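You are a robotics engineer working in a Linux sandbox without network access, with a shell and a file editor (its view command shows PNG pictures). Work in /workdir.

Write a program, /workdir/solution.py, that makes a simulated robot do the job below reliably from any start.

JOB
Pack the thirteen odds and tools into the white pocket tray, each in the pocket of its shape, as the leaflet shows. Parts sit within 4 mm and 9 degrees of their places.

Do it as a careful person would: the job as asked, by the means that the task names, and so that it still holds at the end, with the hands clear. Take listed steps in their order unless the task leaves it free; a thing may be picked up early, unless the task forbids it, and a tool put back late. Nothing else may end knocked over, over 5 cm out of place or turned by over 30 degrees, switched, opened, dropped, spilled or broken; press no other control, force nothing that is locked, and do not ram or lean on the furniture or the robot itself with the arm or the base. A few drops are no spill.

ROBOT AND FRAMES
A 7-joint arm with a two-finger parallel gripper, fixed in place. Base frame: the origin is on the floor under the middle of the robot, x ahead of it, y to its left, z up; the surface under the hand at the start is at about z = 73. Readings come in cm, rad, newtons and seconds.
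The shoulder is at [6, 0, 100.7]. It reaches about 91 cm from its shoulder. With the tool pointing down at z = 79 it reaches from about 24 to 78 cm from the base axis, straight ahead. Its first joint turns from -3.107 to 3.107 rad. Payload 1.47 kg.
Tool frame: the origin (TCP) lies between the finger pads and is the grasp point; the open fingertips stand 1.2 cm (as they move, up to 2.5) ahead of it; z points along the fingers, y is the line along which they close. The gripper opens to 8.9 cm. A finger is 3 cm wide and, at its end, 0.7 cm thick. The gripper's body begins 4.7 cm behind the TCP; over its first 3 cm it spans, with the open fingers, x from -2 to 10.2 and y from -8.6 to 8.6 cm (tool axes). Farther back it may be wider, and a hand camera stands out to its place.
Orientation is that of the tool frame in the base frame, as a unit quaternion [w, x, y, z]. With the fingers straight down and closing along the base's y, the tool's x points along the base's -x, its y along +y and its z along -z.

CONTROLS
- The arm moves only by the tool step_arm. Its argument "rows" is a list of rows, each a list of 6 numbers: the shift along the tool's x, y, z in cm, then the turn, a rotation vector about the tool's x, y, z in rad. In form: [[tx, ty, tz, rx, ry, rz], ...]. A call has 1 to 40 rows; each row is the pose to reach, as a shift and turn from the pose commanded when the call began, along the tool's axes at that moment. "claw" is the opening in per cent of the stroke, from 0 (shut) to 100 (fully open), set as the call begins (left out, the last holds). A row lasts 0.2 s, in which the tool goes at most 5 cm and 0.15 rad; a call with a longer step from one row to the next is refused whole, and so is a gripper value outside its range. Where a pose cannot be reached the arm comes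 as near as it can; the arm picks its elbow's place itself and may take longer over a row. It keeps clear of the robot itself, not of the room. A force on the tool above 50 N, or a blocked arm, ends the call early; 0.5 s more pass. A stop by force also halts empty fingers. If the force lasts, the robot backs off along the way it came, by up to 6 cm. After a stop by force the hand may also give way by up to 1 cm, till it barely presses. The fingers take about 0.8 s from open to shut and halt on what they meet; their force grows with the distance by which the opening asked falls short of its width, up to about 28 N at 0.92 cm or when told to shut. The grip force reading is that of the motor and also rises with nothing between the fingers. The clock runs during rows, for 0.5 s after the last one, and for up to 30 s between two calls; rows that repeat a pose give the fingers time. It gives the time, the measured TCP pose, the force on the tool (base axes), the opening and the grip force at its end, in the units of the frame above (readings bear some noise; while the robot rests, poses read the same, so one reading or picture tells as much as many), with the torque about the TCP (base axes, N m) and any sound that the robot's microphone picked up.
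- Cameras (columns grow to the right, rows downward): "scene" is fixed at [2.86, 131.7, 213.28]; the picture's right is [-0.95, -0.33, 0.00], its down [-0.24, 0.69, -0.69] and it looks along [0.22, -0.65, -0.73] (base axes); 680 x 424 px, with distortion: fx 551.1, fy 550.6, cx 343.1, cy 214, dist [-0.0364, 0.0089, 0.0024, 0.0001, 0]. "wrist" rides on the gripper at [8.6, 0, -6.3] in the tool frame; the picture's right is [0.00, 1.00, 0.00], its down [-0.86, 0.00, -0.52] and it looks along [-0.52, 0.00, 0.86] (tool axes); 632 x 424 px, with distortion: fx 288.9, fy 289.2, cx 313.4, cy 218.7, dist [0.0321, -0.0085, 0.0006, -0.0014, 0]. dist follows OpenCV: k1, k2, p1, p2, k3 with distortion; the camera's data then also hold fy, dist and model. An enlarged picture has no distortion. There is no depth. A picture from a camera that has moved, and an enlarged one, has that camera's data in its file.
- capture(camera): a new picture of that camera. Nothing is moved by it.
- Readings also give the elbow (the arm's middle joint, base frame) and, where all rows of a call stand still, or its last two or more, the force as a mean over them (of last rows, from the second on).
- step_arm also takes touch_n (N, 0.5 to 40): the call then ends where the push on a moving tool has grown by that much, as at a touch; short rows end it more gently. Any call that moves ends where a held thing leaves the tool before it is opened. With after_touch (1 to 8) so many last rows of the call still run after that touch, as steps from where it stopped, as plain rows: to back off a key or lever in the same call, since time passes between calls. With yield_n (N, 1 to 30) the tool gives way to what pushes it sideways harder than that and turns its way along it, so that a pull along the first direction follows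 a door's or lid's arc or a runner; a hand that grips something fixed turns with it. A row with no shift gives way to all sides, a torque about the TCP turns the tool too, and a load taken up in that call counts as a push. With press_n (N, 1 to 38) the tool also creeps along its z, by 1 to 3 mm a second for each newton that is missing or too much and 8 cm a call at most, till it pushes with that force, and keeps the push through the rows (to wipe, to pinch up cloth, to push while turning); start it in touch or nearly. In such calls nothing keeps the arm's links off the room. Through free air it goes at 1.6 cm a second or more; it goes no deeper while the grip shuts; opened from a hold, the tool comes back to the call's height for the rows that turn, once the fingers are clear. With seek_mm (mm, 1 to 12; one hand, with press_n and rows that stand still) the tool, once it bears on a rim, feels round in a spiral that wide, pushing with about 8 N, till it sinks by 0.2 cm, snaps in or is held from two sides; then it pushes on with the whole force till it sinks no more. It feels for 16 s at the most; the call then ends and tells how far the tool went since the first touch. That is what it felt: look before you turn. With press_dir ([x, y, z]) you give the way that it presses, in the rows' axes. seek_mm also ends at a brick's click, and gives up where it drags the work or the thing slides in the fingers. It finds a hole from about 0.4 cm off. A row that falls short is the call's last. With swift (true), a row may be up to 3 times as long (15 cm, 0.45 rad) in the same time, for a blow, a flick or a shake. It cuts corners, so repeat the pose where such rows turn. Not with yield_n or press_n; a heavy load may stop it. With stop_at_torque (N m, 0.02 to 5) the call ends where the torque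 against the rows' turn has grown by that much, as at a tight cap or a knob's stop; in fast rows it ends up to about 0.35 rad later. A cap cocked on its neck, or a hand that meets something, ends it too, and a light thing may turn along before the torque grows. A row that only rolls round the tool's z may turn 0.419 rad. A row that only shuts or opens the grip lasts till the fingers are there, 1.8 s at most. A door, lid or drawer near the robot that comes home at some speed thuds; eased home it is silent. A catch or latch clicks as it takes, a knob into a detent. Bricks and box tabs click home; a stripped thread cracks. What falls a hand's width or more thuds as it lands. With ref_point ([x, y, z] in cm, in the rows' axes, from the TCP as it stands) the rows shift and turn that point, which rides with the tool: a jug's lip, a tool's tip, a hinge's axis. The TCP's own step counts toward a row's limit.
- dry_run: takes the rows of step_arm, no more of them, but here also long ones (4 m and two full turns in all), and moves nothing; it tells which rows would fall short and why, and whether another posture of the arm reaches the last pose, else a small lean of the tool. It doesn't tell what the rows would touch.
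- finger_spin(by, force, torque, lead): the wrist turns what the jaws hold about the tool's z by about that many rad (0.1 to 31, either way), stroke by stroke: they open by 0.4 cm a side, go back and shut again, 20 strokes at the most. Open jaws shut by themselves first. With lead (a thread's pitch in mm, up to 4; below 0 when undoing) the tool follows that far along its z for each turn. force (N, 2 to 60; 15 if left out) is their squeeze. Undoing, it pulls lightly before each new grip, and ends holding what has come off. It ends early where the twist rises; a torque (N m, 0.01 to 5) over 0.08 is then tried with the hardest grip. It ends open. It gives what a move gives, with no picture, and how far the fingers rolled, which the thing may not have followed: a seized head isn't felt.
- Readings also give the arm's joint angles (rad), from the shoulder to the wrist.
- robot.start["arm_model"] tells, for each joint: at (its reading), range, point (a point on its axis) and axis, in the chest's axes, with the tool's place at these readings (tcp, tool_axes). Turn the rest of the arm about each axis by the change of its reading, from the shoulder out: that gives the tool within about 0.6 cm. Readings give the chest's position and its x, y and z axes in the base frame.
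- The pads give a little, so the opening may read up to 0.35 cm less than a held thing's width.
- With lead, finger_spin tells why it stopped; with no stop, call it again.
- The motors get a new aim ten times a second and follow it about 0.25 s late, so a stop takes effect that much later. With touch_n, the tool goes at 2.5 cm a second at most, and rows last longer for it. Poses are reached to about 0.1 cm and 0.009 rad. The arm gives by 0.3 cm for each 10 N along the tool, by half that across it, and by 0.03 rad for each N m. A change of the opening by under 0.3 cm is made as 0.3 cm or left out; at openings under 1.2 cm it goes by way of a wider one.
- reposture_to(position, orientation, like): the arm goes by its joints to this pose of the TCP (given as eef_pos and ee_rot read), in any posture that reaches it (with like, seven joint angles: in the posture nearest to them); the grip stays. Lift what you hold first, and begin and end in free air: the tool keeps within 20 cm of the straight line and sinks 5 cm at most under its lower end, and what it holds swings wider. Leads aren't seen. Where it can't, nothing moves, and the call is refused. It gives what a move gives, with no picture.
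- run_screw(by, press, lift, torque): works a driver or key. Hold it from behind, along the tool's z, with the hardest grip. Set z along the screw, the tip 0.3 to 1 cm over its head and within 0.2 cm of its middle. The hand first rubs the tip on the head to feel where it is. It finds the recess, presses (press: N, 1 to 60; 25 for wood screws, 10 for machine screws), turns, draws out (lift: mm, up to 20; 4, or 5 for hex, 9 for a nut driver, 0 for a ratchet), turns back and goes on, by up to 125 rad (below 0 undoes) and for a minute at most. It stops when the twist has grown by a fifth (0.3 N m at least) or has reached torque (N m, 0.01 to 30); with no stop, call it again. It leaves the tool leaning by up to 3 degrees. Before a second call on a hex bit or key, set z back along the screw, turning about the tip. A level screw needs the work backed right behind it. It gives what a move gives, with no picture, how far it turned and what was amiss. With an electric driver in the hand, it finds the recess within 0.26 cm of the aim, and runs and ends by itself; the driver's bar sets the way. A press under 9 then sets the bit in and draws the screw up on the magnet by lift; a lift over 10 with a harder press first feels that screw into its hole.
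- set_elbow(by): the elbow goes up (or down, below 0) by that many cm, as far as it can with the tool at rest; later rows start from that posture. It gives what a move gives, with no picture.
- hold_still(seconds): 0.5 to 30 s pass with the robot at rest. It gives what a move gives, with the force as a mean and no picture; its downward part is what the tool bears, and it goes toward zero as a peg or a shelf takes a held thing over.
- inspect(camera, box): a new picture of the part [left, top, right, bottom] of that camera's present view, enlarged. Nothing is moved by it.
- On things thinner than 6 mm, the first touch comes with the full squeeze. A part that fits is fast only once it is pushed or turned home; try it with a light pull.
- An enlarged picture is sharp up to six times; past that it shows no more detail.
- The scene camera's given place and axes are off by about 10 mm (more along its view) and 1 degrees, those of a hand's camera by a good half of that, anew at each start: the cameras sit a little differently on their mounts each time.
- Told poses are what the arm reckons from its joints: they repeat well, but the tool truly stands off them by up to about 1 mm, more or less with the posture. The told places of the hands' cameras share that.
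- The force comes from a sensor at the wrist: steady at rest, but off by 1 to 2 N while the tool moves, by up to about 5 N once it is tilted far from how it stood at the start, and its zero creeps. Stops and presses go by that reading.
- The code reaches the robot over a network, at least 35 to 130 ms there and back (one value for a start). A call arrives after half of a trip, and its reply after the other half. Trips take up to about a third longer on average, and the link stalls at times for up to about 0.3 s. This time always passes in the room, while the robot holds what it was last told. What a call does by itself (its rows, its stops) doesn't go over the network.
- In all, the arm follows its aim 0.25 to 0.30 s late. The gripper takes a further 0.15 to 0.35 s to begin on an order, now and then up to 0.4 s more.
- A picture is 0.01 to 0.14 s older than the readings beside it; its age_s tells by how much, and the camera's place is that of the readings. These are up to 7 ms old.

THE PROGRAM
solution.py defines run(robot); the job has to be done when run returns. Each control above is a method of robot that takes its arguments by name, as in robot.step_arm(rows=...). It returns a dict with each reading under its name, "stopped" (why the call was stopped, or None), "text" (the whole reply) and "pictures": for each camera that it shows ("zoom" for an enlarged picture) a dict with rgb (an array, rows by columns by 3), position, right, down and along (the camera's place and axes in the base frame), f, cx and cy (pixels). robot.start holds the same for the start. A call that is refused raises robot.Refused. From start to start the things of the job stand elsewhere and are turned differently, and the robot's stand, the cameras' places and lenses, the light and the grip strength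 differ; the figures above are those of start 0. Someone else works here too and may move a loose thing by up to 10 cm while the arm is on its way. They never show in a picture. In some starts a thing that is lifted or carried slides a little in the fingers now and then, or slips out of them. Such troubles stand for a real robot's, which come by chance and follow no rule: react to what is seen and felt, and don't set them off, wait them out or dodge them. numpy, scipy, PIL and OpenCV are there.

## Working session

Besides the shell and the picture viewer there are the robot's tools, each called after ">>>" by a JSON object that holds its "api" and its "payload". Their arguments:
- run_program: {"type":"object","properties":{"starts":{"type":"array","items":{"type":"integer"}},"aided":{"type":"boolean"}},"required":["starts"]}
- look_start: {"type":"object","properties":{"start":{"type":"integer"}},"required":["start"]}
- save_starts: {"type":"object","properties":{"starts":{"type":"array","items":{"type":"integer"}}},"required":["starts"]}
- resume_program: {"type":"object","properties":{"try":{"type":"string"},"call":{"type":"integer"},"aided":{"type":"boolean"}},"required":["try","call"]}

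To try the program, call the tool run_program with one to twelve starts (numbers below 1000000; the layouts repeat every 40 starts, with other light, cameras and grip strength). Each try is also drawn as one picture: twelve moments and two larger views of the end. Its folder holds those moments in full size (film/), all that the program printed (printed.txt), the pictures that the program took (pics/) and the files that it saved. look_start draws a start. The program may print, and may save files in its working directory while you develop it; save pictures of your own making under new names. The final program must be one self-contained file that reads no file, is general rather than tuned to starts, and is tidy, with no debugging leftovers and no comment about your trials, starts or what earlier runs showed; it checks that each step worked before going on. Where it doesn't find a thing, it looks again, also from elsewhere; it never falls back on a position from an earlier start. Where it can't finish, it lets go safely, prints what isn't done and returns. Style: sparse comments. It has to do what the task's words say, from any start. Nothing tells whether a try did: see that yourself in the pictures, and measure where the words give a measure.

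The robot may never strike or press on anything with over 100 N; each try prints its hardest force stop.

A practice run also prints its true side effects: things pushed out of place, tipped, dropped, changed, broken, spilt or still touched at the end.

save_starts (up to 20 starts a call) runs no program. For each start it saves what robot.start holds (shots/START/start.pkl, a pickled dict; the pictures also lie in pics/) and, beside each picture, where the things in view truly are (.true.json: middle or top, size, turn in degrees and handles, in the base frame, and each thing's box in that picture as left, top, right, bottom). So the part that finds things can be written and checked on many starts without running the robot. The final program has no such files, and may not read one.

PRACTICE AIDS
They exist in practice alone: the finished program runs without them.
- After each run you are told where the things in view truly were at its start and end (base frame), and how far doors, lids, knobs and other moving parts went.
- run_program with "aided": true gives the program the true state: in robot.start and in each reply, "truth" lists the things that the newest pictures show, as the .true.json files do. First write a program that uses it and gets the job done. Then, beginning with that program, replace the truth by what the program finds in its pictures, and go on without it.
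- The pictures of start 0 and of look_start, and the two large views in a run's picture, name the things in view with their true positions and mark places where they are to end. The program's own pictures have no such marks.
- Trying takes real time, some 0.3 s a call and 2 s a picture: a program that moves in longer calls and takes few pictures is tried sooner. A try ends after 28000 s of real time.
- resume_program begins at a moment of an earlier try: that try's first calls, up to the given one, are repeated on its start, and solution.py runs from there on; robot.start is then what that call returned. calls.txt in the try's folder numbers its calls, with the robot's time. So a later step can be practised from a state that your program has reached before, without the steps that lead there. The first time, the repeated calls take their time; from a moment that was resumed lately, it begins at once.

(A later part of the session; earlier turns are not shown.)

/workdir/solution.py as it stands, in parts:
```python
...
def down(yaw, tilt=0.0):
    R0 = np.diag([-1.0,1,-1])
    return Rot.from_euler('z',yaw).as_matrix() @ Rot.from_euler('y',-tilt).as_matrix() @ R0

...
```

View /workdir/dev/a.jpg

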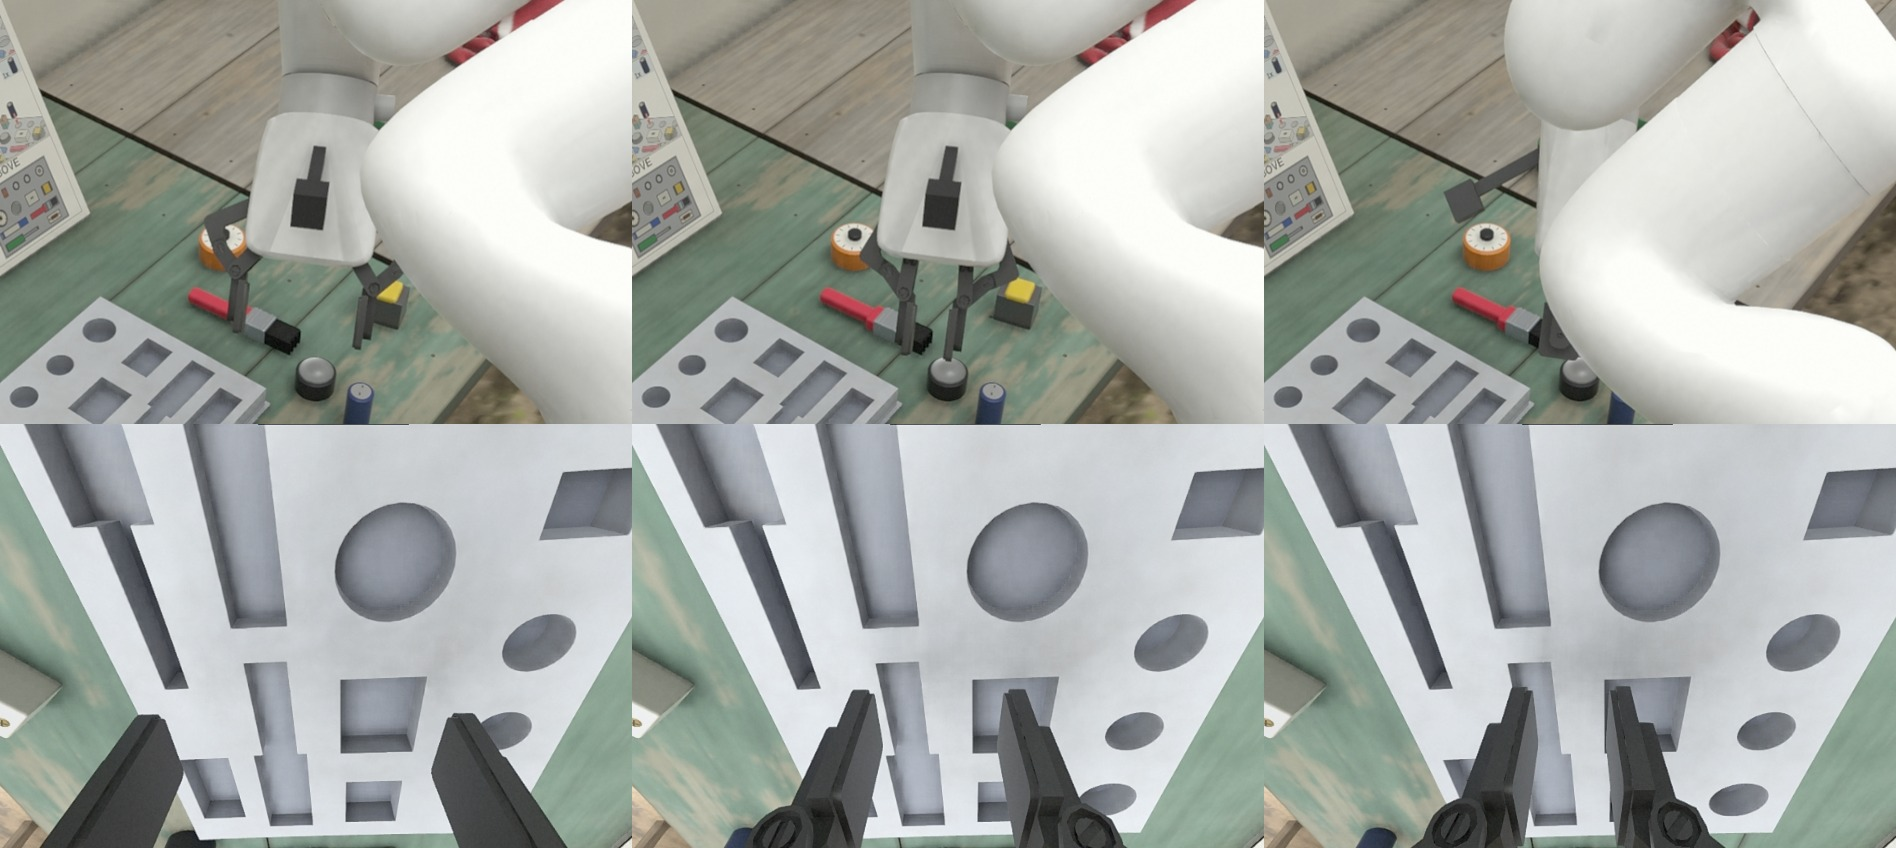

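View /workdir/dev/b.jpg

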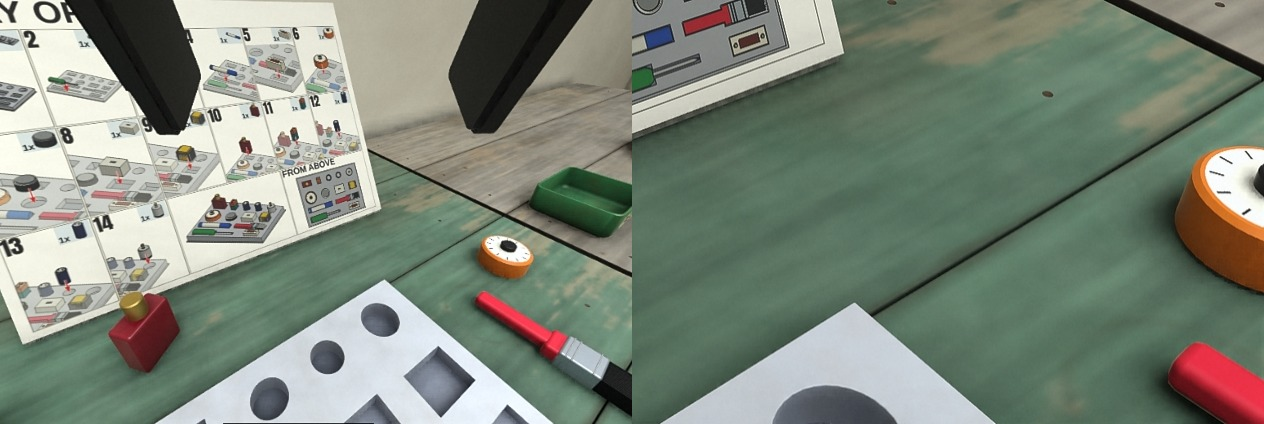

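```bash
cd /workdir
mkdir -p src && cat > src/a_geom.py <<'EOF'
"""Packs thirteen odds and tools into the pocket tray, in the leaflet's order. Lengths are in cm."""
import itertools

import cv2
import numpy as np
from scipy.ndimage import maximum_filter
from scipy.spatial import ConvexHull
from scipy.spatial.transform import Rotation

PI = np.pi
UP = np.array([0.0, 0.0, 1.0])


# ---------------------------------------------------------------- geometry

def pose(shift=(0, 0, 0), turn=(0, 0, 0)):
    T = np.eye(4)
    T[:3, :3] = Rotation.from_rotvec(np.array(turn, float)).as_matrix()
    T[:3, 3] = shift
    return T


def frame(x, y, z, origin):
    T = np.eye(4)
    u, _, v = np.linalg.svd(np.column_stack([x, y, z]))
    T[:3, :3] = u @ v
    T[:3, 3] = origin
    return T


def inv(T):
    out = np.eye(4)
    out[:3, :3] = T[:3, :3].T
    out[:3, 3] = -T[:3, :3].T @ T[:3, 3]
    return out


def apply(T, points):
    return np.asarray(points) @ T[:3, :3].T + T[:3, 3]


def shifted(T, by):
    out = T.copy()
    out[:3, 3] += by
    return out


def turn_of(T):
    return Rotation.from_matrix(T[:3, :3]).as_rotvec()


def unit(v):
    return v / np.maximum(np.linalg.norm(v, axis=-1, keepdims=True), 1e-12)


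def wrap(angle, period=2 * PI):
    return (angle + period / 2) % period - period / 2


def heading(v):
    return np.arctan2(v[1], v[0])


def box(x0, x1, y0, y1, z0, z1, bevel=0.0):
    """Corner points of a box, its edges rounded by bevel."""
    signs = np.array(list(itertools.product((-1, 1), repeat=3)))
    low, high = np.array([x0, y0, z0]), np.array([x1, y1, z1])
    inner = (low + high) / 2 + signs * ((high - low) / 2 - bevel)
    if not bevel:
        return inner
    fan = unit(np.array(list(itertools.product((0.0, 1.0), repeat=3))[1:]))
    return (inner[:, None] + bevel * signs[:, None] * fan).reshape(-1, 3)


def lathe(profile, at=(0, 0), sides=32):
    """Points of an upright turned shape; profile lists (height, radius)."""
    a = np.arange(sides) * 2 * PI / sides
    grow = 1 + (PI / sides) ** 2 / 3
    return np.vstack([np.column_stack([at[0] + r * grow * np.cos(a), at[1] + r * grow * np.sin(a), np.full(sides, h)])
                      for h, r in profile])


def rod(profile, height, sides=24):
    """The same, lying along x at this height."""
    return lathe(profile, (0, height), sides)[:, [2, 0, 1]]


class Shape:
    """A union of convex solids, each given as (colour, points)."""

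    def __init__(self, solids):
        self.colours = [c for c, _ in solids]
        self.points = np.vstack([p for _, p in solids])
        planes, edges, triangles, self.first = [], [], [], []
        n_points = n_planes = 0
        for k, (_, points) in enumerate(solids):
            hull = ConvexHull(points)
            own, face = np.unique(np.round(hull.equations, 5) + 0.0, axis=0, return_inverse=True)
            face = face.ravel() + n_planes
            for t, (corners, beside) in enumerate(zip(hull.simplices + n_points, hull.neighbors)):
                triangles.append([*corners, face[t], k])
                edges += [[corners[(j + 1) % 3], corners[(j + 2) % 3], face[t], face[o], k]
                          for j, o in enumerate(beside) if face[t] < face[o]]
            planes.append(own)
            self.first.append(n_planes)
            n_points += len(points)
            n_planes += len(own)
        self.planes, self.edges, self.triangles = np.vstack(planes), np.array(edges), np.array(triangles)
        self.sharp = (self.planes[self.edges[:, 2], :3] * self.planes[self.edges[:, 3], :3]).sum(1) < 0.85
        self.low, self.high = self.points.min(0), self.points.max(0)
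        self.middle = (self.low + self.high) / 2
        self.radius = np.linalg.norm(self.points - self.middle, axis=1).max()

    def distance(self, points):
        """A lower bound of each point's distance to the shape, below 0 inside."""
        height = points @ self.planes[:, :3].T + self.planes[:, 3]
        return np.maximum.reduceat(height, self.first, axis=1).min(1)

    def cast(self, origin, rays, grow=0.0):
        """Where each ray first meets the shape, in ray lengths (inf if nowhere), and which solid."""
        height = (self.planes[:, :3] @ origin + self.planes[:, 3] - grow).astype(np.float32)
        rate = (rays @ self.planes[:, :3].T).astype(np.float32)
        rate[rate == 0] = 1e-9
        t = -height / rate
        enter = np.maximum.reduceat(np.where(rate < 0, t, 0), self.first, axis=1)
        leave = np.minimum.reduceat(np.where(rate > 0, t, np.inf), self.first, axis=1)
        enter[enter >= leave] = np.inf
        return enter.min(1), enter.argmin(1)

    def skin(self, count):
        """Evenly spread surface points, with their normals and solids."""
        a, b, c = (self.points[self.triangles[:, i]] for i in range(3))
        area = np.cumsum(np.linalg.norm(np.cross(b - a, c - a), axis=1))
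        i = np.arange(count) + 0.5
        t = np.searchsorted(area, i / count * area[-1])
        u, v = np.sqrt(i * 0.7548776662 % 1)[:, None], (i * 0.5698402910 % 1)[:, None]
        points = a[t] * (1 - u) + u * (b[t] * (1 - v) + c[t] * v)
        normals = self.planes[self.triangles[t, 3], :3]
        free = self.distance(points + 0.03 * normals) > 0
        return points[free], normals[free], self.triangles[t[free], 4]

    def outline(self, eye, focal, count):
        """Visible points where the colour changes: place, direction across, colours behind and ahead."""
        facing = self.planes[:, :3] @ eye + self.planes[:, 3] > 0
        one, two = facing[self.edges[:, 2]], facing[self.edges[:, 3]]
        edges = self.edges[(one != two) | (one & self.sharp)]
        a, b = self.points[edges[:, 0]], self.points[edges[:, 1]]
        length = np.linalg.norm(unit(b - eye) - unit(a - eye), axis=1) * focal + 1e-9
        end = np.cumsum(length)
        count = int(np.clip(end[-1] / 1.5, 8, count))
        s = (np.arange(count) + 0.5) / count * end[-1]
        k = np.searchsorted(end, s)
        along = (end[k] - s) / length[k]
        points = b[k] + (a[k] - b[k]) * along[:, None]
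        rays = points - eye
        across = unit(np.cross(rays, b[k] - a[k]))
        aside = across * np.maximum(1.2 * np.linalg.norm(rays, axis=1, keepdims=True) / focal, 0.04)
        seen = self.cast(eye, rays, -0.004)[0] > 1
        t, solid = self.cast(eye, np.vstack([rays - aside, rays + aside]))
        solid = np.where(np.isfinite(t), solid, -1).reshape(2, -1)
        colour = np.array([COLOURS.index(c) for c in self.colours] + [-1])[solid]
        keep = seen & (colour[0] != colour[1]) & (solid == edges[k, 4]).any(0)
        self.source = edges[k[keep], :2], along[keep]
        return points[keep], across[keep], colour[:, keep]
EOF
cat > dev/models.py <<'EOF'
import sys; sys.path.insert(0,'src')
import a_geom
from a_geom import *
a_geom.COLOURS=COLOURS='green steel black red white blue brick orange yellow iron wine gold teal copper navy can'.split()
def cyl(r,z0,z1,c=0,at=(0,0),n=32): return lathe([(z0,r),(z1-c,r),(z1,r-c)] if c else [(z0,r),(z1,r)],at,n)
def cbox(l,w,z0,z1,b=0): return box(-l/2,l/2,-w/2,w/2,z0,z1,b)
M={
'screwdriver':(dict(r=1.2,x0=-7.5,c0=.4,r0=.9,x1=.5,c1=1.0,r1=.7,s=.25,t=6.5,e=7.5),lambda r,x0,c0,r0,x1,c1,r1,s,t,e:[('green',rod([(x0,r0),(x0+c0,r),(x1-c1,r),(x1,r1)],1.2)),('steel',rod([(x1,s),(t,s),(e,.06)],1.2,12))]),
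'brush':(dict(x0=-6.4,w=1.6,h0=.15,h=1.65,x1=-.3,x2=.7,w1=2.6,h1=1.8,x3=3.3,w2=2.6,h2=1.8,x4=6.3,w3=2.4,h3=1.7),lambda x0,w,h0,h,x1,x2,w1,h1,x3,w2,h2,x4,w3,h3:[('red',box(x0,x1+.5,-w/2,w/2,1.8-h,h,.3)),('red',box(x1,x2+.3,-w1/2,w1/2,1.8-h1,h1,.25)),('steel',box(x2,x3,-w2/2-.01,w2/2+.01,1.79-h2,h2+.01,.05)),('black',box(x3,x4,-w3/2,w3/2,1.8-h3,h3))]),
'marker':(dict(r=.94,x0=-6,c=.2,b0=-5.5,b1=-4.6,rb=.96,x1=2.4,rc=.96,x2=6,c2=.2),lambda r,x0,c,b0,b1,rb,x1,rc,x2,c2:[('white',rod([(x0,r-c),(x0+c,r),(x1,r)],.95)),('blue',rod([(b0,rb),(b1,rb)],.95)),('blue',rod([(x1,rc),(x2-c2,rc),(x2,rc-c2)],.95))]),
'holder':(dict(l=5.6,w=2.4,h=2.4,a=3.2,b=1.2),lambda l,w,h,a,b:[('white',cbox(l,w,0,h,.12)),('brick',cbox(a,b,h-.1,h+.02))]),
'timer':(dict(r=2.6,h=2.4,c=.15,f=2.25,k=.75,kh=3.1),lambda r,h,c,f,k,kh:[('orange',cyl(r,0,h,c)),('white',cyl(f,h-.1,h+.02)),('black',cyl(k,h+.02,kh,.08,n=24))]),
'buzzer':(dict(r=2.0,h=1.9,c=.2,f=1.6,fh=2.0),lambda r,h,c,f,fh:[('black',cyl(r,0,h,c)),('steel',cyl(f,h,fh))]),
'charger':(dict(l=4.8,w=3.6,h=2.8,bv=.25,a=1.3,b=.6,ta=1.0,t0=-.2,t1=.02),lambda l,w,h,bv,a,b,ta,t0,t1:[('white',cbox(l,w,0,h,bv)),('black',cbox(a,b,h-.1,h+.01)),('blue',box(-ta/2,ta/2,t0,t1,h-.1,h+.02))]),
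'transformer':(dict(l=4.0,w=3.0,h=3.2,a=2.4,b=2.9,yh=3.6,bv=.3),lambda l,w,h,a,b,yh,bv:[('iron',cbox(l,w,0,h)),('yellow',cbox(a,b,h-.6,yh,bv))]),
'bottle':(dict(l=4.2,w=2.2,h=5.0,bv=.25,r=.75,k=6.8),lambda l,w,h,bv,r,k:[('wine',cbox(l,w,0,h,bv)),('gold',cyl(r,h,k,.08,n=24))]),
'battery':(dict(l=2.6,w=1.7,m=3.2,h=4.5,x=.65,r1=.42,r2=.3,k=4.8),lambda l,w,m,h,x,r1,r2,k:[('teal',cbox(l-.02,w-.02,0,m+.3,.12)),('copper',cbox(l,w,m-.06,h,.12)),('steel',cyl(r1,h,k,at=(x,0),n=6)),('steel',cyl(r2,h,k,at=(-x,0),n=16))]),
'capacitor':(dict(r=1.25,h=3.9,c=.12,f=.95),lambda r,h,c,f:[('navy',cyl(r,0,h,c)),('steel',cyl(f,h-.1,h+.02))]),
'motor':(dict(r=1.6,b=.7,h=3.8,c=.15,g=.4,g0=4.5,g1=5.3),lambda r,b,h,c,g,g0,g1:[('black',cyl(r,0,b)),('can',cyl(r,b,h,c)),('can',cyl(.15,h,g0,n=8)),('gold',cyl(g,g0,g1,.05,n=12))]),
}
EOF
cat > dev/fitdims.py <<'EOF'
import sys,pickle; sys.path.insert(0,'dev')
from models import *
np.set_printoptions(suppress=True,linewidth=200)
V=pickle.load(open('dev/views0.pkl','rb')); he=pickle.load(open('dev/he0.pkl','rb'))
def cam(v): return frame(v['right'],v['down'],v['along'],v['position'])@pose(he[:3],he[3:6])
def proj(v,P): return P[...,:2]/P[...,2:]*v['f']+[v['cx'],v['cy']]
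def measure(v,sh,T,rng):
    P,A,C=sh.outline(inv(T)[:3,3],v['f'],700);src=sh.source
    uv=proj(v,apply(T,P));n=unit(proj(v,apply(T,P+.01*A))-uv)
    s=np.arange(-rng-3,rng+3.01,.5);Q=(uv[:,None]+s[None,:,None]*n[:,None]).astype(np.float32)
    I=cv2.remap(cv2.GaussianBlur(v['rgb'].astype(np.float32),(0,0),.8),Q[...,0],Q[...,1],cv2.INTER_LINEAR,borderMode=cv2.BORDER_REPLICATE)
    d=np.linalg.norm(I[:,4:]-I[:,:-4],axis=2);ss=s[2:-2]
    pk=(d[:,1:-1]>=d[:,2:])&(d[:,1:-1]>=d[:,:-2])
    k=(np.where(pk,np.minimum(d[:,1:-1],40),0)*np.exp(-.5*(ss[1:-1]/rng*1.5)**2)).argmax(1)+1;r=np.arange(len(k))
    a,b,c=d[r,k-1],d[r,k],d[r,k+1];off=ss[k]+.25*np.clip((a-c)/np.minimum(a-2*b+c,-1e-6),-1,1)
    w=np.clip((b-8)/25,0,1)*np.where(P[:,2]<.12,.3,1)*(uv>2).all(1)*(uv<np.array(v['rgb'].shape[1::-1])-2).all(1)
    return src,uv+off[:,None]*n,n,w
out={};tiles=[]
for name in sys.argv[1:] or M:
    d0,fn=M[name];ks=list(d0);d=np.array([d0[k] for k in ks],float);dd=d.copy()
    vs=[v for v in V if v['name'].endswith(name)]
    vs=[v for i,v in enumerate(vs) if i==0 or np.linalg.norm(v['position']-vs[i-1]['position'])>1 or v['truth']!=vs[i-1]['truth']]
    Ts=[inv(cam(v))@pose([*v['truth']['centre'][:2],73],[0,0,np.radians(v['truth']['yaw'])]) for v in vs]
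    X=np.zeros((len(vs),6))
    for it,rcm in enumerate([.3,.25,.2,.15,.15,.12,.1,.08,.06,.05,.05,.04,.04]):
        sh=Shape(fn(*d));pts=lambda d:np.vstack([p for _,p in fn(*d)])
        P0=pts(d);dP=[(pts(d+1e-4*e)-P0)/1e-4 for e in np.eye(len(d))]
        rows=[];rhs=[];allr=[]
        for j,v in enumerate(vs):
            T=Ts[j]@pose(X[j,:3],X[j,3:]);sc=v['f']/T[2,3]
            (e,t),q,n,w=measure(v,sh,T,max(2,rcm*sc))
            at=lambda P:P[e[:,1]]+(P[e[:,0]]-P[e[:,1]])*t[:,None]
            f=lambda T,P:((proj(v,apply(T,at(P)))-q)*n).sum(1)/sc
            r=f(T,P0);w=w/np.sqrt(1+(r/(rcm*.4))**2)/.05;allr.append(r[w>5])
            J=np.zeros((len(r),len(d)+X.size))
            for i in range(len(d)): J[:,i]=(f(T,P0+1e-4*dP[i])-r)/1e-4
            for i in range(6):
                x=X[j]+1e-5*np.eye(6)[i];J[:,len(d)+6*j+i]=(f(Ts[j]@pose(x[:3],x[3:]),P0)-r)/1e-5
            rows.append(J*w[:,None]);rhs.append(r*w)
        pw=np.r_[np.full(len(d),1/.002 if it<2 else 1/.1),np.tile([1/.08,1/.08,1/.05,1/.003,1/.003,1/.01],len(vs))]
        st=np.linalg.lstsq(np.vstack(rows+[np.diag(pw)]),np.concatenate(rhs+[pw*np.r_[d-dd,X.ravel()]]),rcond=None)[0]
        d-=st[:len(d)];X-=st[len(d):].reshape(-1,6)
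    print(name,{k:round(float(x),3) for k,x in zip(ks,d)},'res',np.median(abs(np.concatenate(allr))).round(4),'mean',X.mean(0)[:3].round(2),'sd',X.std(0)[:3].round(2))
    sh=Shape(fn(*d));out[name]=[(v,Ts[j]@pose(X[j,:3],X[j,3:])) for j,v in enumerate(vs)]
    for v,T in out[name][::max(1,len(vs)-1)][:2]:
        im=np.ascontiguousarray(v['rgb'][:,:,::-1]);uv=proj(v,apply(T,sh.outline(inv(T)[:3,3],v['f'],500)[0]))
        for p in uv: cv2.circle(im,tuple((p*16).astype(int)),12,(255,0,255),-1,cv2.LINE_AA,4)
        tiles.append(cv2.resize(im,(474,318),interpolation=cv2.INTER_AREA))
while len(tiles)%4: tiles.append(tiles[0]*0)
cv2.imwrite('dev/a.jpg',np.vstack([np.hstack(tiles[i:i+4]) for i in range(0,len(tiles),4)]),[1,92])
if len(out)==12: pickle.dump(out,open('dev/fitted0.pkl','wb'))
EOF
time python3 dev/fitdims.py
```

```text
screwdriver {'r': 1.25, 'x0': -7.567, 'c0': 0.33, 'r0': 0.901, 'x1': 0.435, 'c1': 0.79, 'r1': 0.694, 's': 0.109, 't': 6.59, 'e': 7.301} res 0.0087 mean [-0.02 -0.16  0.03] sd [0.07 0.05 0.02]
brush {'x0': -6.318, 'w': 1.571, 'h0': 0.15, 'h': 1.477, 'x1': -0.243, 'x2': 0.834, 'w1': 2.473, 'h1': 1.618, 'x3': 3.42, 'w2': 2.544, 'h2': 1.654, 'x4': 6.415, 'w3': 2.384, 'h3': 1.626} res 0.009 mean [ 0.05  0.15 -0.01] sd [0.07 0.04 0.04]
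marker {'r': 0.946, 'x0': -5.93, 'c': 0.178, 'b0': -5.522, 'b1': -4.529, 'rb': 0.955, 'x1': 2.288, 'rc': 0.991, 'x2': 6.099, 'c2': 0.117} res 0.0061 mean [ 0.01 -0.09  0.01] sd [0.02 0.04 0.03]
holder {'l': 5.578, 'w': 2.386, 'h': 2.369, 'a': 3.199, 'b': 1.199} res 0.0039 mean [ 0.06 -0.17 -0.04] sd [0.06 0.05 0.04]
timer {'r': 2.582, 'h': 2.254, 'c': 0.307, 'f': 2.327, 'k': 0.788, 'kh': 2.854} res 0.0197 mean [-0.05  0.12 -0.01] sd [0.06 0.05 0.01]
buzzer {'r': 1.989, 'h': 1.995, 'c': 0.089, 'f': 1.664, 'fh': 2.154} res 0.007 mean [-0.14 -0.08  0.01] sd [0.02 0.01 0.02]
charger {'l': 4.803, 'w': 3.604, 'h': 2.811, 'bv': 0.299, 'a': 1.296, 'b': 0.607, 'ta': 1.017, 't0': -0.225, 't1': -0.026} res 0.0028 mean [0.07 0.13 0.04] sd [0.04 0.03 0.03]
transformer {'l': 3.952, 'w': 2.932, 'h': 3.019, 'a': 2.593, 'b': 2.979, 'yh': 3.458, 'bv': 0.399} res 0.0063 mean [ 0.04  0.09 -0.01] sd [0.05 0.05 0.02]
bottle {'l': 4.138, 'w': 2.14, 'h': 4.969, 'bv': 0.251, 'r': 0.794, 'k': 6.749} res 0.0069 mean [ 0.09  0.04 -0.  ] sd [0.04 0.06 0.02]
battery {'l': 2.615, 'w': 1.574, 'm': 3.262, 'h': 4.566, 'x': 0.64, 'r1': 0.342, 'r2': 0.277, 'k': 4.841} res 0.0083 mean [0.09 0.09 0.01] sd [0.03 0.06 0.03]
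capacitor {'r': 1.244, 'h': 4.156, 'c': 0.126, 'f': 0.928} res 0.0066 mean [0.08 0.02 0.01] sd [0.08 0.1  0.04]
motor {'r': 1.597, 'b': 0.762, 'h': 3.774, 'c': 0.132, 'g': 0.437, 'g0': 4.687, 'g1': 5.249} res 0.0058 mean [0.15 0.12 0.01] sd [0.04 0.07 0.02]
real	0m12.975s
user	0m20.648s
sys	0m1.874s
```

View /workdir/dev/a.jpg

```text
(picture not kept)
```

```bash
cd /workdir && python3 - <<'EOF'
import pickle,numpy as np,json
from scipy.spatial.transform import Rotation as Rot
V=pickle.load(open('dev/views0.pkl','rb'))
np.set_printoptions(suppress=True)
for d in [v for v in V if v['name']=='full'][::3]:
    w,x,y,z=d['rot'];R=Rot.from_quat([x,y,z,w]).as_matrix()
    print((R.T@(d['position']-d['eef'])).round(2),(R.T@d['along']).round(3),(R.T@d['right']).round(3))
odd=('peg tin','stub aerial','yellow peg','brass thumb nut','radio front shell','white radio knob')
out=[]
for s in range(40):
    T=json.load(open(f'shots/{s}/pics/000_scene.true.json'))['things']
    for x in T:
        if x['name']=='stub aerial':
            out.append(min((round(float(np.hypot(*(np.array(x['centre'])-y['centre'])[:2])),1),y['name'].split()[-1],s) for y in T if y['name'] not in odd))
print(sorted(out))
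EOF
cat > src/c_vision.py <<'EOF'


# ---------------------------------------------------------------- pictures

class View:
    """One picture and its camera. fix is the camera's true pose in the frame that the robot reports."""

    def __init__(self, picture, fix=None):
        self.rgb = np.ascontiguousarray(picture["rgb"][..., :3])
        self.smooth = cv2.GaussianBlur(self.rgb.astype(np.float32), (0, 0), 0.7)
        self.size = np.array(self.rgb.shape[1::-1])
        self.f = float(picture["f"])
        self.focal = np.array([self.f, picture.get("fy", self.f)])
        self.centre = np.array([picture["cx"], picture["cy"]])
        self.dist = np.array(picture.get("dist", np.zeros(5)), float)
        self.told = frame(picture["right"], picture["down"], picture["along"], picture["position"])
        self.pose = self.told if fix is None else self.told @ fix
        self.blind = np.zeros(self.rgb.shape[:2], np.uint8)
        self.odds_cache = {}

    @property
    def eye(self):
        return self.pose[:3, 3]

    def project(self, points):
        local = (np.asarray(points) - self.eye) @ self.pose[:3, :3]
        depth = np.maximum(local[..., 2], 0.5)
        x, y = np.clip(local[..., 0] / depth, -9, 9), np.clip(local[..., 1] / depth, -9, 9)
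        if self.dist.any():
            k1, k2, p1, p2, k3 = self.dist
            r = np.minimum(x * x + y * y, 2.5)
            gain = 1 + r * (k1 + r * (k2 + r * k3))
            x, y = (x * gain + 2 * p1 * x * y + p2 * (r + 2 * x * x), y * gain + p1 * (r + 2 * y * y) + 2 * p2 * x * y)
        return np.stack([x, y], -1) * self.focal + self.centre

    def on_level(self, pixels, z):
        """Where these pixels' rays meet the level z."""
        flat = (np.array(pixels, float).reshape(-1, 1, 2) - self.centre) / self.focal
        flat = cv2.undistortPoints(flat, np.eye(3), self.dist).reshape(-1, 2)
        rays = np.column_stack([flat, np.ones(len(flat))]) @ self.pose[:3, :3].T
        return self.eye + rays * ((z - self.eye[2]) / np.minimum(rays[:, 2], -0.05))[:, None]

    def pick(self, image, uv):
        col = np.clip(uv[..., 0] + 0.5, 0, self.size[0] - 1).astype(int)
        row = np.clip(uv[..., 1] + 0.5, 0, self.size[1] - 1).astype(int)
        return image[row, col]

    def sees(self, uv):
        return ((uv > 2) & (uv < self.size - 3)).all(-1) & (self.pick(self.blind, uv) == 0)

    def sample(self, uv, image=None):
        uv = uv.astype(np.float32)
        return cv2.remap(self.smooth if image is None else image, uv[..., 0], uv[..., 1], cv2.INTER_LINEAR,
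                         borderMode=cv2.BORDER_REPLICATE)

    def cover(self, mask, points):
        hull = cv2.convexHull(np.clip(self.project(points), -3000, 3000).astype(np.int32))
        cv2.fillConvexPoly(mask, hull, 1)

    def odds(self, colour):
        """Per pixel, the log odds that it shows this colour rather than just anything in the picture."""
        if not self.odds_cache:
            cells = colour_cell(self.smooth)
            common = np.bincount(cells[self.blind == 0], minlength=PALETTE.shape[1]).astype(np.float32)
            common = blur_cells(common / max(common.sum(), 1))
            self.odds_cache.update(cells=cells, common=common + 0.05 / len(common))
        if colour not in self.odds_cache:
            table = np.clip(np.log(PALETTE[colour] / self.odds_cache["common"] + 1e-9), -3, 3)
            self.odds_cache[colour] = table.astype(np.float32)[self.odds_cache["cells"]]
        return self.odds_cache[colour]


def hidden(eye, points, things, grow=0.1):
    """Which points lie behind one of these (shape, pose) pairs."""
    out = np.zeros(len(points), bool)
    rays = points - eye
    for shape, T in things:
        to_middle = apply(T, shape.middle) - eye
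        near = np.linalg.norm(np.cross(unit(rays), to_middle), axis=1) < shape.radius + grow
        if near.any():
            out[near] |= shape.cast(apply(inv(T), eye), rays[near] @ T[:3, :3], grow)[0] < 1
    return out


def find_edges(view, uv, normal, reach, colours=None):
    """Looks along each normal for an edge: between the given colours, or else from dark to bright."""
    s = np.arange(-np.ceil(reach) - 2, np.ceil(reach) + 2.1, 0.5)
    line = uv[:, None] + s[:, None] * normal[:, None]
    rgb = view.sample(line)
    step = rgb[:, 4:] - rgb[:, :-4]
    level = (rgb[:, 4:] + rgb[:, :-4]).mean(2) / 2
    size = np.maximum(step.min(2), 0) * 1.7 if colours is None else np.linalg.norm(step, axis=2)
    strength = size / np.sqrt(level + 30) * 11
    worth = np.log(np.minimum(strength, 70) + 1e-3) - 0.5 * (s[2:-2] / (0.7 * reach)) ** 2
    fits = np.zeros_like(size)
    if colours is None:
        bright = rgb.min(2)
        fits = -6 * np.maximum(0, 0.9 - bright[:, 4:] / (bright[:, len(s) // 2:].max(1, keepdims=True) + 1))
    else:
        for own, sign in ((0, -1), (1, 1)):
            for colour in set(colours[own]) - {-1}:
                rows = colours[own] == colour
                inner, outer = (view.pick(view.odds(colour), line[rows, 2:-2] + k * sign * normal[rows, None])
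                                for k in (2.0, -2.5))
                fits[rows] += 0.35 * np.minimum(inner, 1) + 0.25 * np.clip(inner - outer, -2, 3)
    worth += fits
    worth[:, 1:-1][(size[:, 1:-1] < size[:, 2:]) | (size[:, 1:-1] < size[:, :-2])] = -99
    k = worth[:, 1:-1].argmax(1) + 1
    i = np.arange(len(k))
    a, b, c = size[i, k - 1], size[i, k], size[i, k + 1]
    offset = s[k + 2] + 0.25 * np.clip((a - c) / np.minimum(a - 2 * b + c, -1e-6), -1, 1)
    found = uv + offset[:, None] * normal
    weight = np.clip((strength[i, k] - 7) / 18, 0, 1) * np.clip(1 + fits[i, k], 0, 1) * (worth[i, k] > -50)
    return found, weight * view.sees(found)


class Fit:
    """A pose, the share of its visible outline that the picture bears out, and how well the pose is pinned down."""

    def __init__(self, T, support=0.0, seen=0, stiffness=None):
        self.T, self.support, self.seen, self.stiffness = T, support, seen, stiffness


def fit_pose(view, model, T, spread, reach, things=(), axes=np.eye(3), prior=None):
    """Moves a model onto the picture's edges. spread: expected shifts and turns along axes, about prior."""
    prior = T if prior is None else prior
    pivot = apply(prior, model.middle)
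    base = frame(*axes.T, pivot)
    change = inv(base) @ T @ inv(prior) @ base
    x = np.r_[change[:3, 3], turn_of(change)]
    firm = np.diag(1 / np.array(spread, float) ** 2)
    scale = view.f / np.linalg.norm(pivot - view.eye)
    least = max(1.6, 0.035 * scale)
    reach = max(reach * scale, least)
    steps = list(np.geomspace(reach, least, 2 + int(np.log(reach / least) / 0.4))) + [least]

    def placed(x):
        return base @ pose(x[:3], x[3:]) @ inv(base) @ prior

    for reach in steps:
        T = placed(x)
        local, across, colours = model.outline(apply(inv(T), view.eye), view.f, 420)
        points = apply(T, local)
        uv = view.project(points)
        keep = view.sees(uv)
        keep[keep] = ~hidden(view.eye, points[keep], things)
        if keep.sum() < 8:
            return Fit(T)
        local, points, uv, across = local[keep], points[keep], uv[keep], across[keep] @ T[:3, :3].T
        normal = unit(view.project(points + 0.02 * across) - uv)
        if colours is None:
            along = unit(view.project(points + 0.02 * np.cross(across, T[:3, 2])) - uv)
            normal = unit(normal - along * (normal * along).sum(1, keepdims=True))
        found, trust = find_edges(view, uv, normal, reach, None if colours is None else colours[:, keep])

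        def misses(x):
            return ((view.project(apply(placed(x), local)) - found) * normal).sum(1)

        miss = misses(x)
        slope = np.column_stack([(misses(x + d) - miss) / 1e-4 for d in np.eye(6) * 1e-4])
        noise = max(0.5, 0.02 * scale) * max(1.0, np.sqrt(len(miss) / 60))
        step = np.zeros(6)
        for _ in range(4):
            weight = trust / (1 + ((miss + slope @ step) / (0.35 * reach)) ** 2) ** 2 / noise ** 2
            stiffness = slope.T @ (slope * weight[:, None])
            step = -np.linalg.solve(stiffness + firm, slope.T @ (weight * miss) + firm @ x)
        x = x + step
    close = np.exp(-0.5 * (misses(x) / (0.55 * least)) ** 2)
    return Fit(placed(x), float((np.minimum(1, 2 * trust) * close).mean()), len(local), stiffness)


def ground_plan(view, z, low, high, per_cm):
    """The picture as seen from above on the level z, and where it is valid; rows go with y."""
    x, y = np.meshgrid(np.arange(low[0], high[0], 1 / per_cm), np.arange(low[1], high[1], 1 / per_cm))
    uv = view.project(np.dstack([x, y, np.full_like(x, z)]))
    return view.sample(uv), view.sees(uv)


def find_tray(view, table, things=()):
    """Matches the pattern of pockets over all turns, then fits the best few matches to the edges."""
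    per_cm, low = 2.0, np.array([-5.0, -75.0])
    rgb, valid = ground_plan(view, table + TRAY_TOP, low, (100, 85), per_cm)
    grey = np.log(rgb.min(2) + 25)
    detail = np.clip(grey - cv2.GaussianBlur(grey, (0, 0), 4), -0.25, 0.25) * valid
    half = 42
    power = np.sqrt(cv2.GaussianBlur(detail ** 2, (0, 0), 16)) + 0.03
    matches = []
    for yaw in np.arange(0, 2 * PI, PI / 45):
        pattern = np.full((2 * half + 1,) * 2, 0.35, np.float32)
        for i, ring in enumerate(TRAY.rings):
            corners = (ring @ pose(turn=(0, 0, yaw))[:2, :2].T * per_cm + half) * 16
            cv2.fillPoly(pattern, [corners.round().astype(np.int32)], 0.55 if i else 1.0, shift=4)
        pattern -= cv2.GaussianBlur(pattern, (0, 0), 4)
        score = cv2.filter2D(detail, -1, pattern, borderType=cv2.BORDER_CONSTANT) / power
        row, col = np.unravel_index(score.argmax(), score.shape)
        matches.append((score[row, col], yaw, low + np.array([col, row]) / per_cm))
    matches.sort(key=lambda m: -m[0])
    fits = [fit_pose(view, TRAY, pose((*at, table), (0, 0, yaw)), (2, 2, 1.5, 0.02, 0.02, 0.1), 0.9, things)
            for _, yaw, at in matches[:4]]
    return max(fits, key=lambda fit: fit.support * min(1.0, fit.seen / 200))
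EOF
cat > src/b_models.py <<'EOF'


# ---------------------------------------------------------------- the tray

TRAY_TOP = 2.2


def rectangle(x, y, length, width):
    return np.array([(-1, -1), (1, -1), (1, 1), (-1, 1)]) * (length / 2, width / 2) + (x, y)


def circle(x, y, diameter):
    return lathe([(0, diameter / 2)], (x, y), 40)[:, :2]


def stepped(y, x0, x1, x2, first, second):
    side = np.array([(x0, -first), (x1, -first), (x1, -second), (x2, -second)]) * (1, 0.5)
    return np.vstack([side, side[::-1] * (1, -1)]) + (0, y)


class Tray:
    """The edges of the tray's top face; its frame lies on the table, x along the rows."""

    middle = np.array([0, 0, TRAY_TOP])
    rings = [rectangle(0, 0, 30, 21)[::-1],
             stepped(-8.2, -13.625, -5.375, 1.625, 2.65, 1.05), rectangle(9.5, -8.2, 5.85, 2.65),
             rectangle(-7.5, -4, 12.25, 2.25), stepped(-4, 0.375, 6.475, 13.625, 1.85, 2.85),
             circle(-10.8, 1.2, 5.45), circle(-3.5, 1.2, 4.25), rectangle(4, 1.2, 5.05, 3.85),
             rectangle(11.2, 1.2, 4.25, 3.25), rectangle(-11, 7.4, 4.45, 2.45), rectangle(-5.2, 7.4, 1.95, 2.85),
             circle(0, 7.4, 2.75), circle(5.2, 7.4, 2.75), circle(11.2, 7.4, 3.45)]

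    def __init__(self):
        points, across = [], []
        for k, ring in enumerate(self.rings):
            for a, b in zip(ring, np.roll(ring, -1, 0)):
                length = np.linalg.norm(b - a)
                count = 1 if len(ring) > 8 else int(length / (0.4 if k else 0.9))
                for t in (np.arange(count) + 1) / (count + 1):
                    points.append([*(a + t * (b - a)), TRAY_TOP])
                    across.append([(b - a)[1] / length, (a - b)[0] / length, 0])
        self.points, self.across = np.array(points), np.array(across)

    def outline(self, *_):
        return self.points, self.across, None


TRAY = Tray()
EOF
cat > src/d_arm.py <<'EOF'


# ---------------------------------------------------------------- the arm

SHOULDER = np.array([6.0, 0.0, 100.7])
STROKE = 8.9
CAMERA_PITCH = 0.544


def tip_depth(opening):
    """How far the fingertips stand ahead of the TCP."""
    return np.sqrt(5.5 ** 2 - ((opening - 1.8) / 2) ** 2) - 2.97


def finger_hulls(opening):
    """Convex pieces of both fingers in the tool frame, a little oversize."""
    tip, gap = tip_depth(opening), opening / 2
    plate = box(-1.65, 1.65, gap - 0.12, gap + 0.85, tip - 1.6, tip + 0.12)
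    shank = box(-1.7, 1.7, gap - 0.12, gap + 1.25, tip - 5.0, tip - 1.0)
    knuckle = np.vstack([box(-1.9, 1.9, gap + 0.3, gap + 2.0, tip - 5.5, tip - 3.5),
                         box(-1.9, 1.9, gap + 0.3, gap + 4.6, tip - 7.0, tip - 5.2)])
    return [piece * (1, side, 1) for piece in (plate, shank, knuckle) for side in (1, -1)]


def to_polar(T):
    """A tool pose as bearing, radius and height about the first joint, its lean, and its twist (0: camera outward)."""
    offset = T[:3, 3] - SHOULDER
    bearing = heading(offset)
    local = pose(turn=(0, 0, -bearing)) @ T
    axis = np.cross(-UP, local[:3, 2])
    lean = unit(axis) * np.arctan2(np.linalg.norm(axis), -local[2, 2])
    twist = heading((pose(turn=-lean) @ local)[:3, 0])
    return np.array([bearing, np.hypot(*offset[:2]), T[2, 3], lean[0], lean[1], twist])


def from_polar(polar):
    bearing, radius, z, lean_x, lean_y, twist = polar
    return (pose((*SHOULDER[:2], z), (0, 0, bearing)) @ pose((radius, 0, 0), (lean_x, lean_y, 0))
            @ pose(turn=(0, 0, twist)) @ pose(turn=(PI, 0, 0)))


def between(a, b, step, turn):
    """Poses after a up to b, both polar, so that the wrist never passes its stop."""
    length = np.linalg.norm([(b[0] - a[0]) * max(a[1], b[1]), b[1] - a[1], b[2] - a[2]])
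    angle = np.hypot(abs(b[0] - a[0] + b[5] - a[5]) + 0.3 * abs(b[0] - a[0]), np.linalg.norm(b[3:5] - a[3:5]))
    count = int(max(1, np.ceil(length / step), np.ceil(angle / turn)))
    return [from_polar(a + (b - a) * (i + 1) / count) for i in range(count)]


def straight(A, B, step, turn=0.1):
    change = turn_of(inv(A) @ B)
    shift = B[:3, 3] - A[:3, 3]
    count = int(max(1, np.ceil(np.linalg.norm(shift) / step), np.ceil(np.linalg.norm(change) / turn)))
    return [shifted(A @ pose(turn=change * t), shift * t) for t in (np.arange(count) + 1) / count]


class Arm:
    def __init__(self, robot):
        self.robot = robot
        self.note(robot.start)
        self.aim = self.tool

    def note(self, reply):
        w, x, y, z = reply["ee_rot"]
        self.tool = pose(reply["eef_pos"], Rotation.from_quat([x, y, z, w]).as_rotvec())
        self.opening = float(np.clip(reply["opening"], 0, STROKE))
        self.reply = reply

    def polar(self):
        polar = to_polar(self.aim)
        last_joint = self.reply["joint angles"][6]
        if abs(polar[5]) > 2.4 and abs(last_joint) > 2:
            polar[5] = wrap(polar[5] + last_joint) - last_joint
        return polar

    def rows(self, poses):
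        steps = [inv(self.aim) @ T for T in poses]
        return [[float(v) for v in (*step[:3, 3], *turn_of(step))] for step in steps]

    def follow(self, poses, opening=None, settle=1, **options):
        """Runs through these poses; False if the arm stopped or fell short."""
        poses = list(poses) + [poses[-1]] * settle
        if opening is not None:
            options["claw"] = float(np.clip(100 * opening / STROKE, 0, 100))
        for i in range(0, len(poses), 40):
            batch = poses[i:i + 40]
            self.note(self.robot.step_arm(rows=self.rows(batch), **options))
            options.pop("claw", None)
            miss = inv(batch[-1]) @ self.tool
            if self.reply["stopped"] or np.linalg.norm(miss[:3, 3]) > 0.4 or np.linalg.norm(turn_of(miss)) > 0.04:
                self.aim = self.tool
                return False
            self.aim = batch[-1]
        return True

    def line(self, T, step=2.0, **options):
        return self.follow(straight(self.aim, T, step), **options)

    def swing(self, corners, step=3.5, **options):
        """Goes through polar corner poses."""
        corners = [self.polar()] + list(corners)
        return self.follow([T for a, b in zip(corners, corners[1:]) for T in between(a, b, step, 0.13)], **options)

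    def grip(self, opening):
        self.note(self.robot.step_arm(rows=[[0.0] * 6] * 3, claw=float(np.clip(100 * opening / STROKE, 0, 100))))

    def can_follow(self, poses):
        keep = np.unique(np.linspace(0, len(poses) - 1, 40).round().astype(int))
        try:
            reply = self.robot.dry_run(rows=self.rows([poses[i] for i in keep]))
        except self.robot.Refused:
            return False
        return "row" not in str(reply.get("would fall short", ""))

    def raise_elbow(self):
        self.note(self.robot.set_elbow(by=20))
EOF
cat > dev/collect.py <<'EOF'


def run(robot):
    import pickle
    arm=Arm(robot); out=[]
    def shot(name,box=None):
        r=robot.capture(camera='wrist') if box is None else robot.inspect(camera='wrist',box=box)
        p=dict(list(r['pictures'].values())[0]); p.update(name=name,tool=arm.tool,aim=arm.aim,open=arm.opening,q=arm.reply['joint angles'],truth=r.get('truth')); out.append(p)
        v=View(p)
        for h in finger_hulls(arm.opening): v.cover(v.blind,apply(arm.tool,h))
        return v
    fits=[find_tray(View(p),73) for p in robot.start['pictures'].values()]
    T=max(fits,key=lambda f:f.support*min(1,f.seen/200)).T
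    c=to_polar(T)
    p=arm.polar(); p[2]=max(p[2],104); p[1]=min(p[1],45)
    ok=arm.swing([p,np.array([c[0],min(c[1],54)-4,105,0,-CAMERA_PITCH,0])],opening=0.6)
    arm.raise_elbow()
    v=shot('mid'); f=find_tray(v,73); T=f.T; c=to_polar(T)
    print(ok,[(round(f.support,2),f.seen) for f in fits+[f]],T[:3,3].round(1),np.round(arm.reply['joint angles'],2))
    for side in (1,-1):
        arm.swing([np.array([c[0]+side*0.55,50,105,0,-CAMERA_PITCH,0])],settle=2); shot('side')
    for tw,z,lean in ((-2.3,88,0),(-1.2,92,0.3),(0,86,0),(1.2,92,0.3),(2.3,88,0)):
        A=from_polar([c[0],c[1]-2,z,0,0,tw])@pose(turn=(0,lean,0))
        ok=arm.swing([to_polar(A)],settle=2); shot('cal')
        if not ok: print('short',tw,arm.reply['text'])
    L=[t for t in arm.reply['truth'] if t['name']=='leaflet']
    if abs(robot.start['eef_pos'][0]-35.64)<.01:
        arm.swing([np.array([c[0],45,97,0,0,2.8])]); A=from_polar([0.26,55.5,92,0,-0.55,2.88]); arm.swing([to_polar(A)],opening=8.9,settle=4)
        v=shot('leaf'); uv=v.project(np.array([72.2,11.8,78.6]))
        for du,dv in ((0,0),(35,10)): shot('leaf',[int(uv[0]+du-53),int(uv[1]+dv-35),int(uv[0]+du+53),int(uv[1]+dv+36)])
    pickle.dump(out,open('views.pkl','wb'))
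EOF
cat src/a_geom.py src/b_models.py src/c_vision.py src/d_arm.py > dev/lib.py
cat dev/lib.py dev/collect.py > solution.py
cat > dev/t_tray.py <<'EOF'
import sys,pickle,json,time; sys.path.insert(0,'dev')
from lib import *
t0=time.time()
for s in range(40):
    d=pickle.load(open(f'shots/{s}/start.pkl','rb'));t=json.load(open(f'shots/{s}/pics/000_scene.true.json'))['things'][0]
    o=[]
    for p in d['pictures'].values():
        f=find_tray(View(p),73); o.append('%.2f %3d err %4.1f %4.0f'%(f.support,f.seen,np.hypot(*(f.T[:2,3]-t['centre'][:2])),np.degrees(wrap(heading(f.T[:,0])-np.radians(t['yaw'])))))
    print(s,' | '.join(o),end='   ||  ' if s%2==0 else '\n')
print(time.time()-t0)
EOF
python3 dev/t_tray.py
```

```text
[ 8.51  0.01 -6.31] [-0.52   0.001  0.854] [ 0.     1.    -0.001]
[ 8.54 -0.06 -6.27] [-0.518 -0.     0.856] [-0.001  1.    -0.001]
[ 8.6  -0.07 -6.29] [-0.519 -0.002  0.855] [-0.002  1.     0.001]
[ 8.61 -0.06 -6.29] [-0.516 -0.003  0.857] [-0.002  1.     0.002]
[ 8.58  0.07 -6.27] [-0.517  0.003  0.856] [-0.     1.    -0.003]
[ 8.7   0.03 -6.25] [-0.516 -0.     0.857] [-0.001  1.    -0.   ]
[ 8.7  -0.02 -6.26] [-0.515 -0.002  0.857] [-0.003  1.     0.001]
[ 8.58 -0.12 -6.28] [-0.518 -0.003  0.855] [-0.001  1.     0.002]
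[(7.9, 'bottle', 33), (8.4, 'charger', 23), (8.7, 'charger', 30), (9.2, 'battery', 26), (11.6, 'capacitor', 34), (11.8, 'screwdriver', 7), (12.0, 'screwdriver', 14), (13.9, 'charger', 21), (16.2, 'charger', 38), (17.0, 'capacitor', 31), (17.6, 'marker', 39), (18.7, 'screwdriver', 10), (19.4, 'capacitor', 12), (19.8, 'battery', 22)]
0 0.99 717 err  2.7   -0 | 0.96 717 err  0.9   -0   ||  1 0.99 717 err  2.9    0 | 0.98 717 err  0.5    0
2 0.99 717 err  1.1    0 | 0.96 640 err  0.4    0   ||  3 0.99 717 err  0.6    0 | 0.99 300 err  0.6    0
4 0.98 717 err  0.3    1 | 1.00 717 err  0.9    1   ||  5 0.99 717 err  0.7    0 | 0.97 519 err  0.2   -0
6 0.99 717 err  1.4   -0 | 0.98 392 err  1.0   -1   ||  7 0.98 717 err  2.3    1 | 0.96 717 err  0.3    0
8 0.98 717 err  0.3    0 | 0.98 717 err  0.6   -1   ||  9 0.93 717 err  1.7    0 | 0.99 717 err  0.8    0
10 0.98 717 err  0.9    0 | 0.99 717 err  0.3    0   ||  11 0.98 717 err  1.1    1 | 0.99 106 err  1.2    1
12 0.99 717 err  2.5    0 | 0.96 717 err  0.6   -0   ||  13 0.99 717 err  1.6    0 | 0.99 717 err  0.7    0
14 0.99 717 err  2.2   -1 | 0.98 717 err  0.4   -0   ||  15 0.98 717 err  1.3    0 | 0.99 717 err  0.4    0
16 0.96 717 err  0.9   -0 | 0.98 600 err  0.4    0   ||  17 0.98 717 err  0.8   -0 | 0.97 482 err  0.3   -0
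18 0.98 717 err  1.8   -0 | 0.96 352 err  0.2    0   ||  19 0.99 717 err  2.0    0 | 0.96 710 err  0.2   -1
20 0.98 717 err  1.3   -1 | 0.96 717 err  0.6    0   ||  21 0.99 717 err  1.0   -0 | 0.98 717 err  0.6    0
22 0.99 717 err  0.3   -0 | 0.96 528 err  0.5   -0   ||  23 0.99 717 err  0.7   -0 | 0.96 717 err  0.8    0
24 0.98 717 err  1.0   -1 | 0.90 717 err  0.1   -0   ||  25 0.98 717 err  2.4    0 | 0.99 717 err  1.0    0
26 0.95 717 err  2.7    1 | 0.99 717 err  0.3    0   ||  27 0.94 717 err  1.8    1 | 0.96 717 err  0.4    1
28 0.74 717 err  1.7   -1 | 0.92 456 err  0.7    1   ||  29 0.98 717 err  1.4    0 | 0.98 717 err  0.3    1
30 0.98 717 err  1.6    0 | 0.77 717 err  0.3   -0   ||  31 0.99 717 err  2.5    1 | 0.98 717 err  0.2    1
32 0.98 717 err  1.4    0 | 0.99 717 err  0.8   -0   ||  33 0.99 717 err  2.7    1 | 0.98 703 err  0.4   -0
34 0.99 717 err  2.2    0 | 0.99 717 err  0.4    0   ||  35 0.99 717 err  1.4   -0 | 0.99 526 err  0.1    1
36 0.99 717 err  1.1    1 | 0.98 717 err  0.2   -0   ||  37 0.99 717 err  1.2    1 | 0.99 622 err  0.3    1
38 0.99 717 err  1.6   -0 | 0.94 443 err  0.1    1   ||  39 0.99 717 err  1.2   -1 | 0.96 717 err  0.7   -0
35.2015540599823
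```

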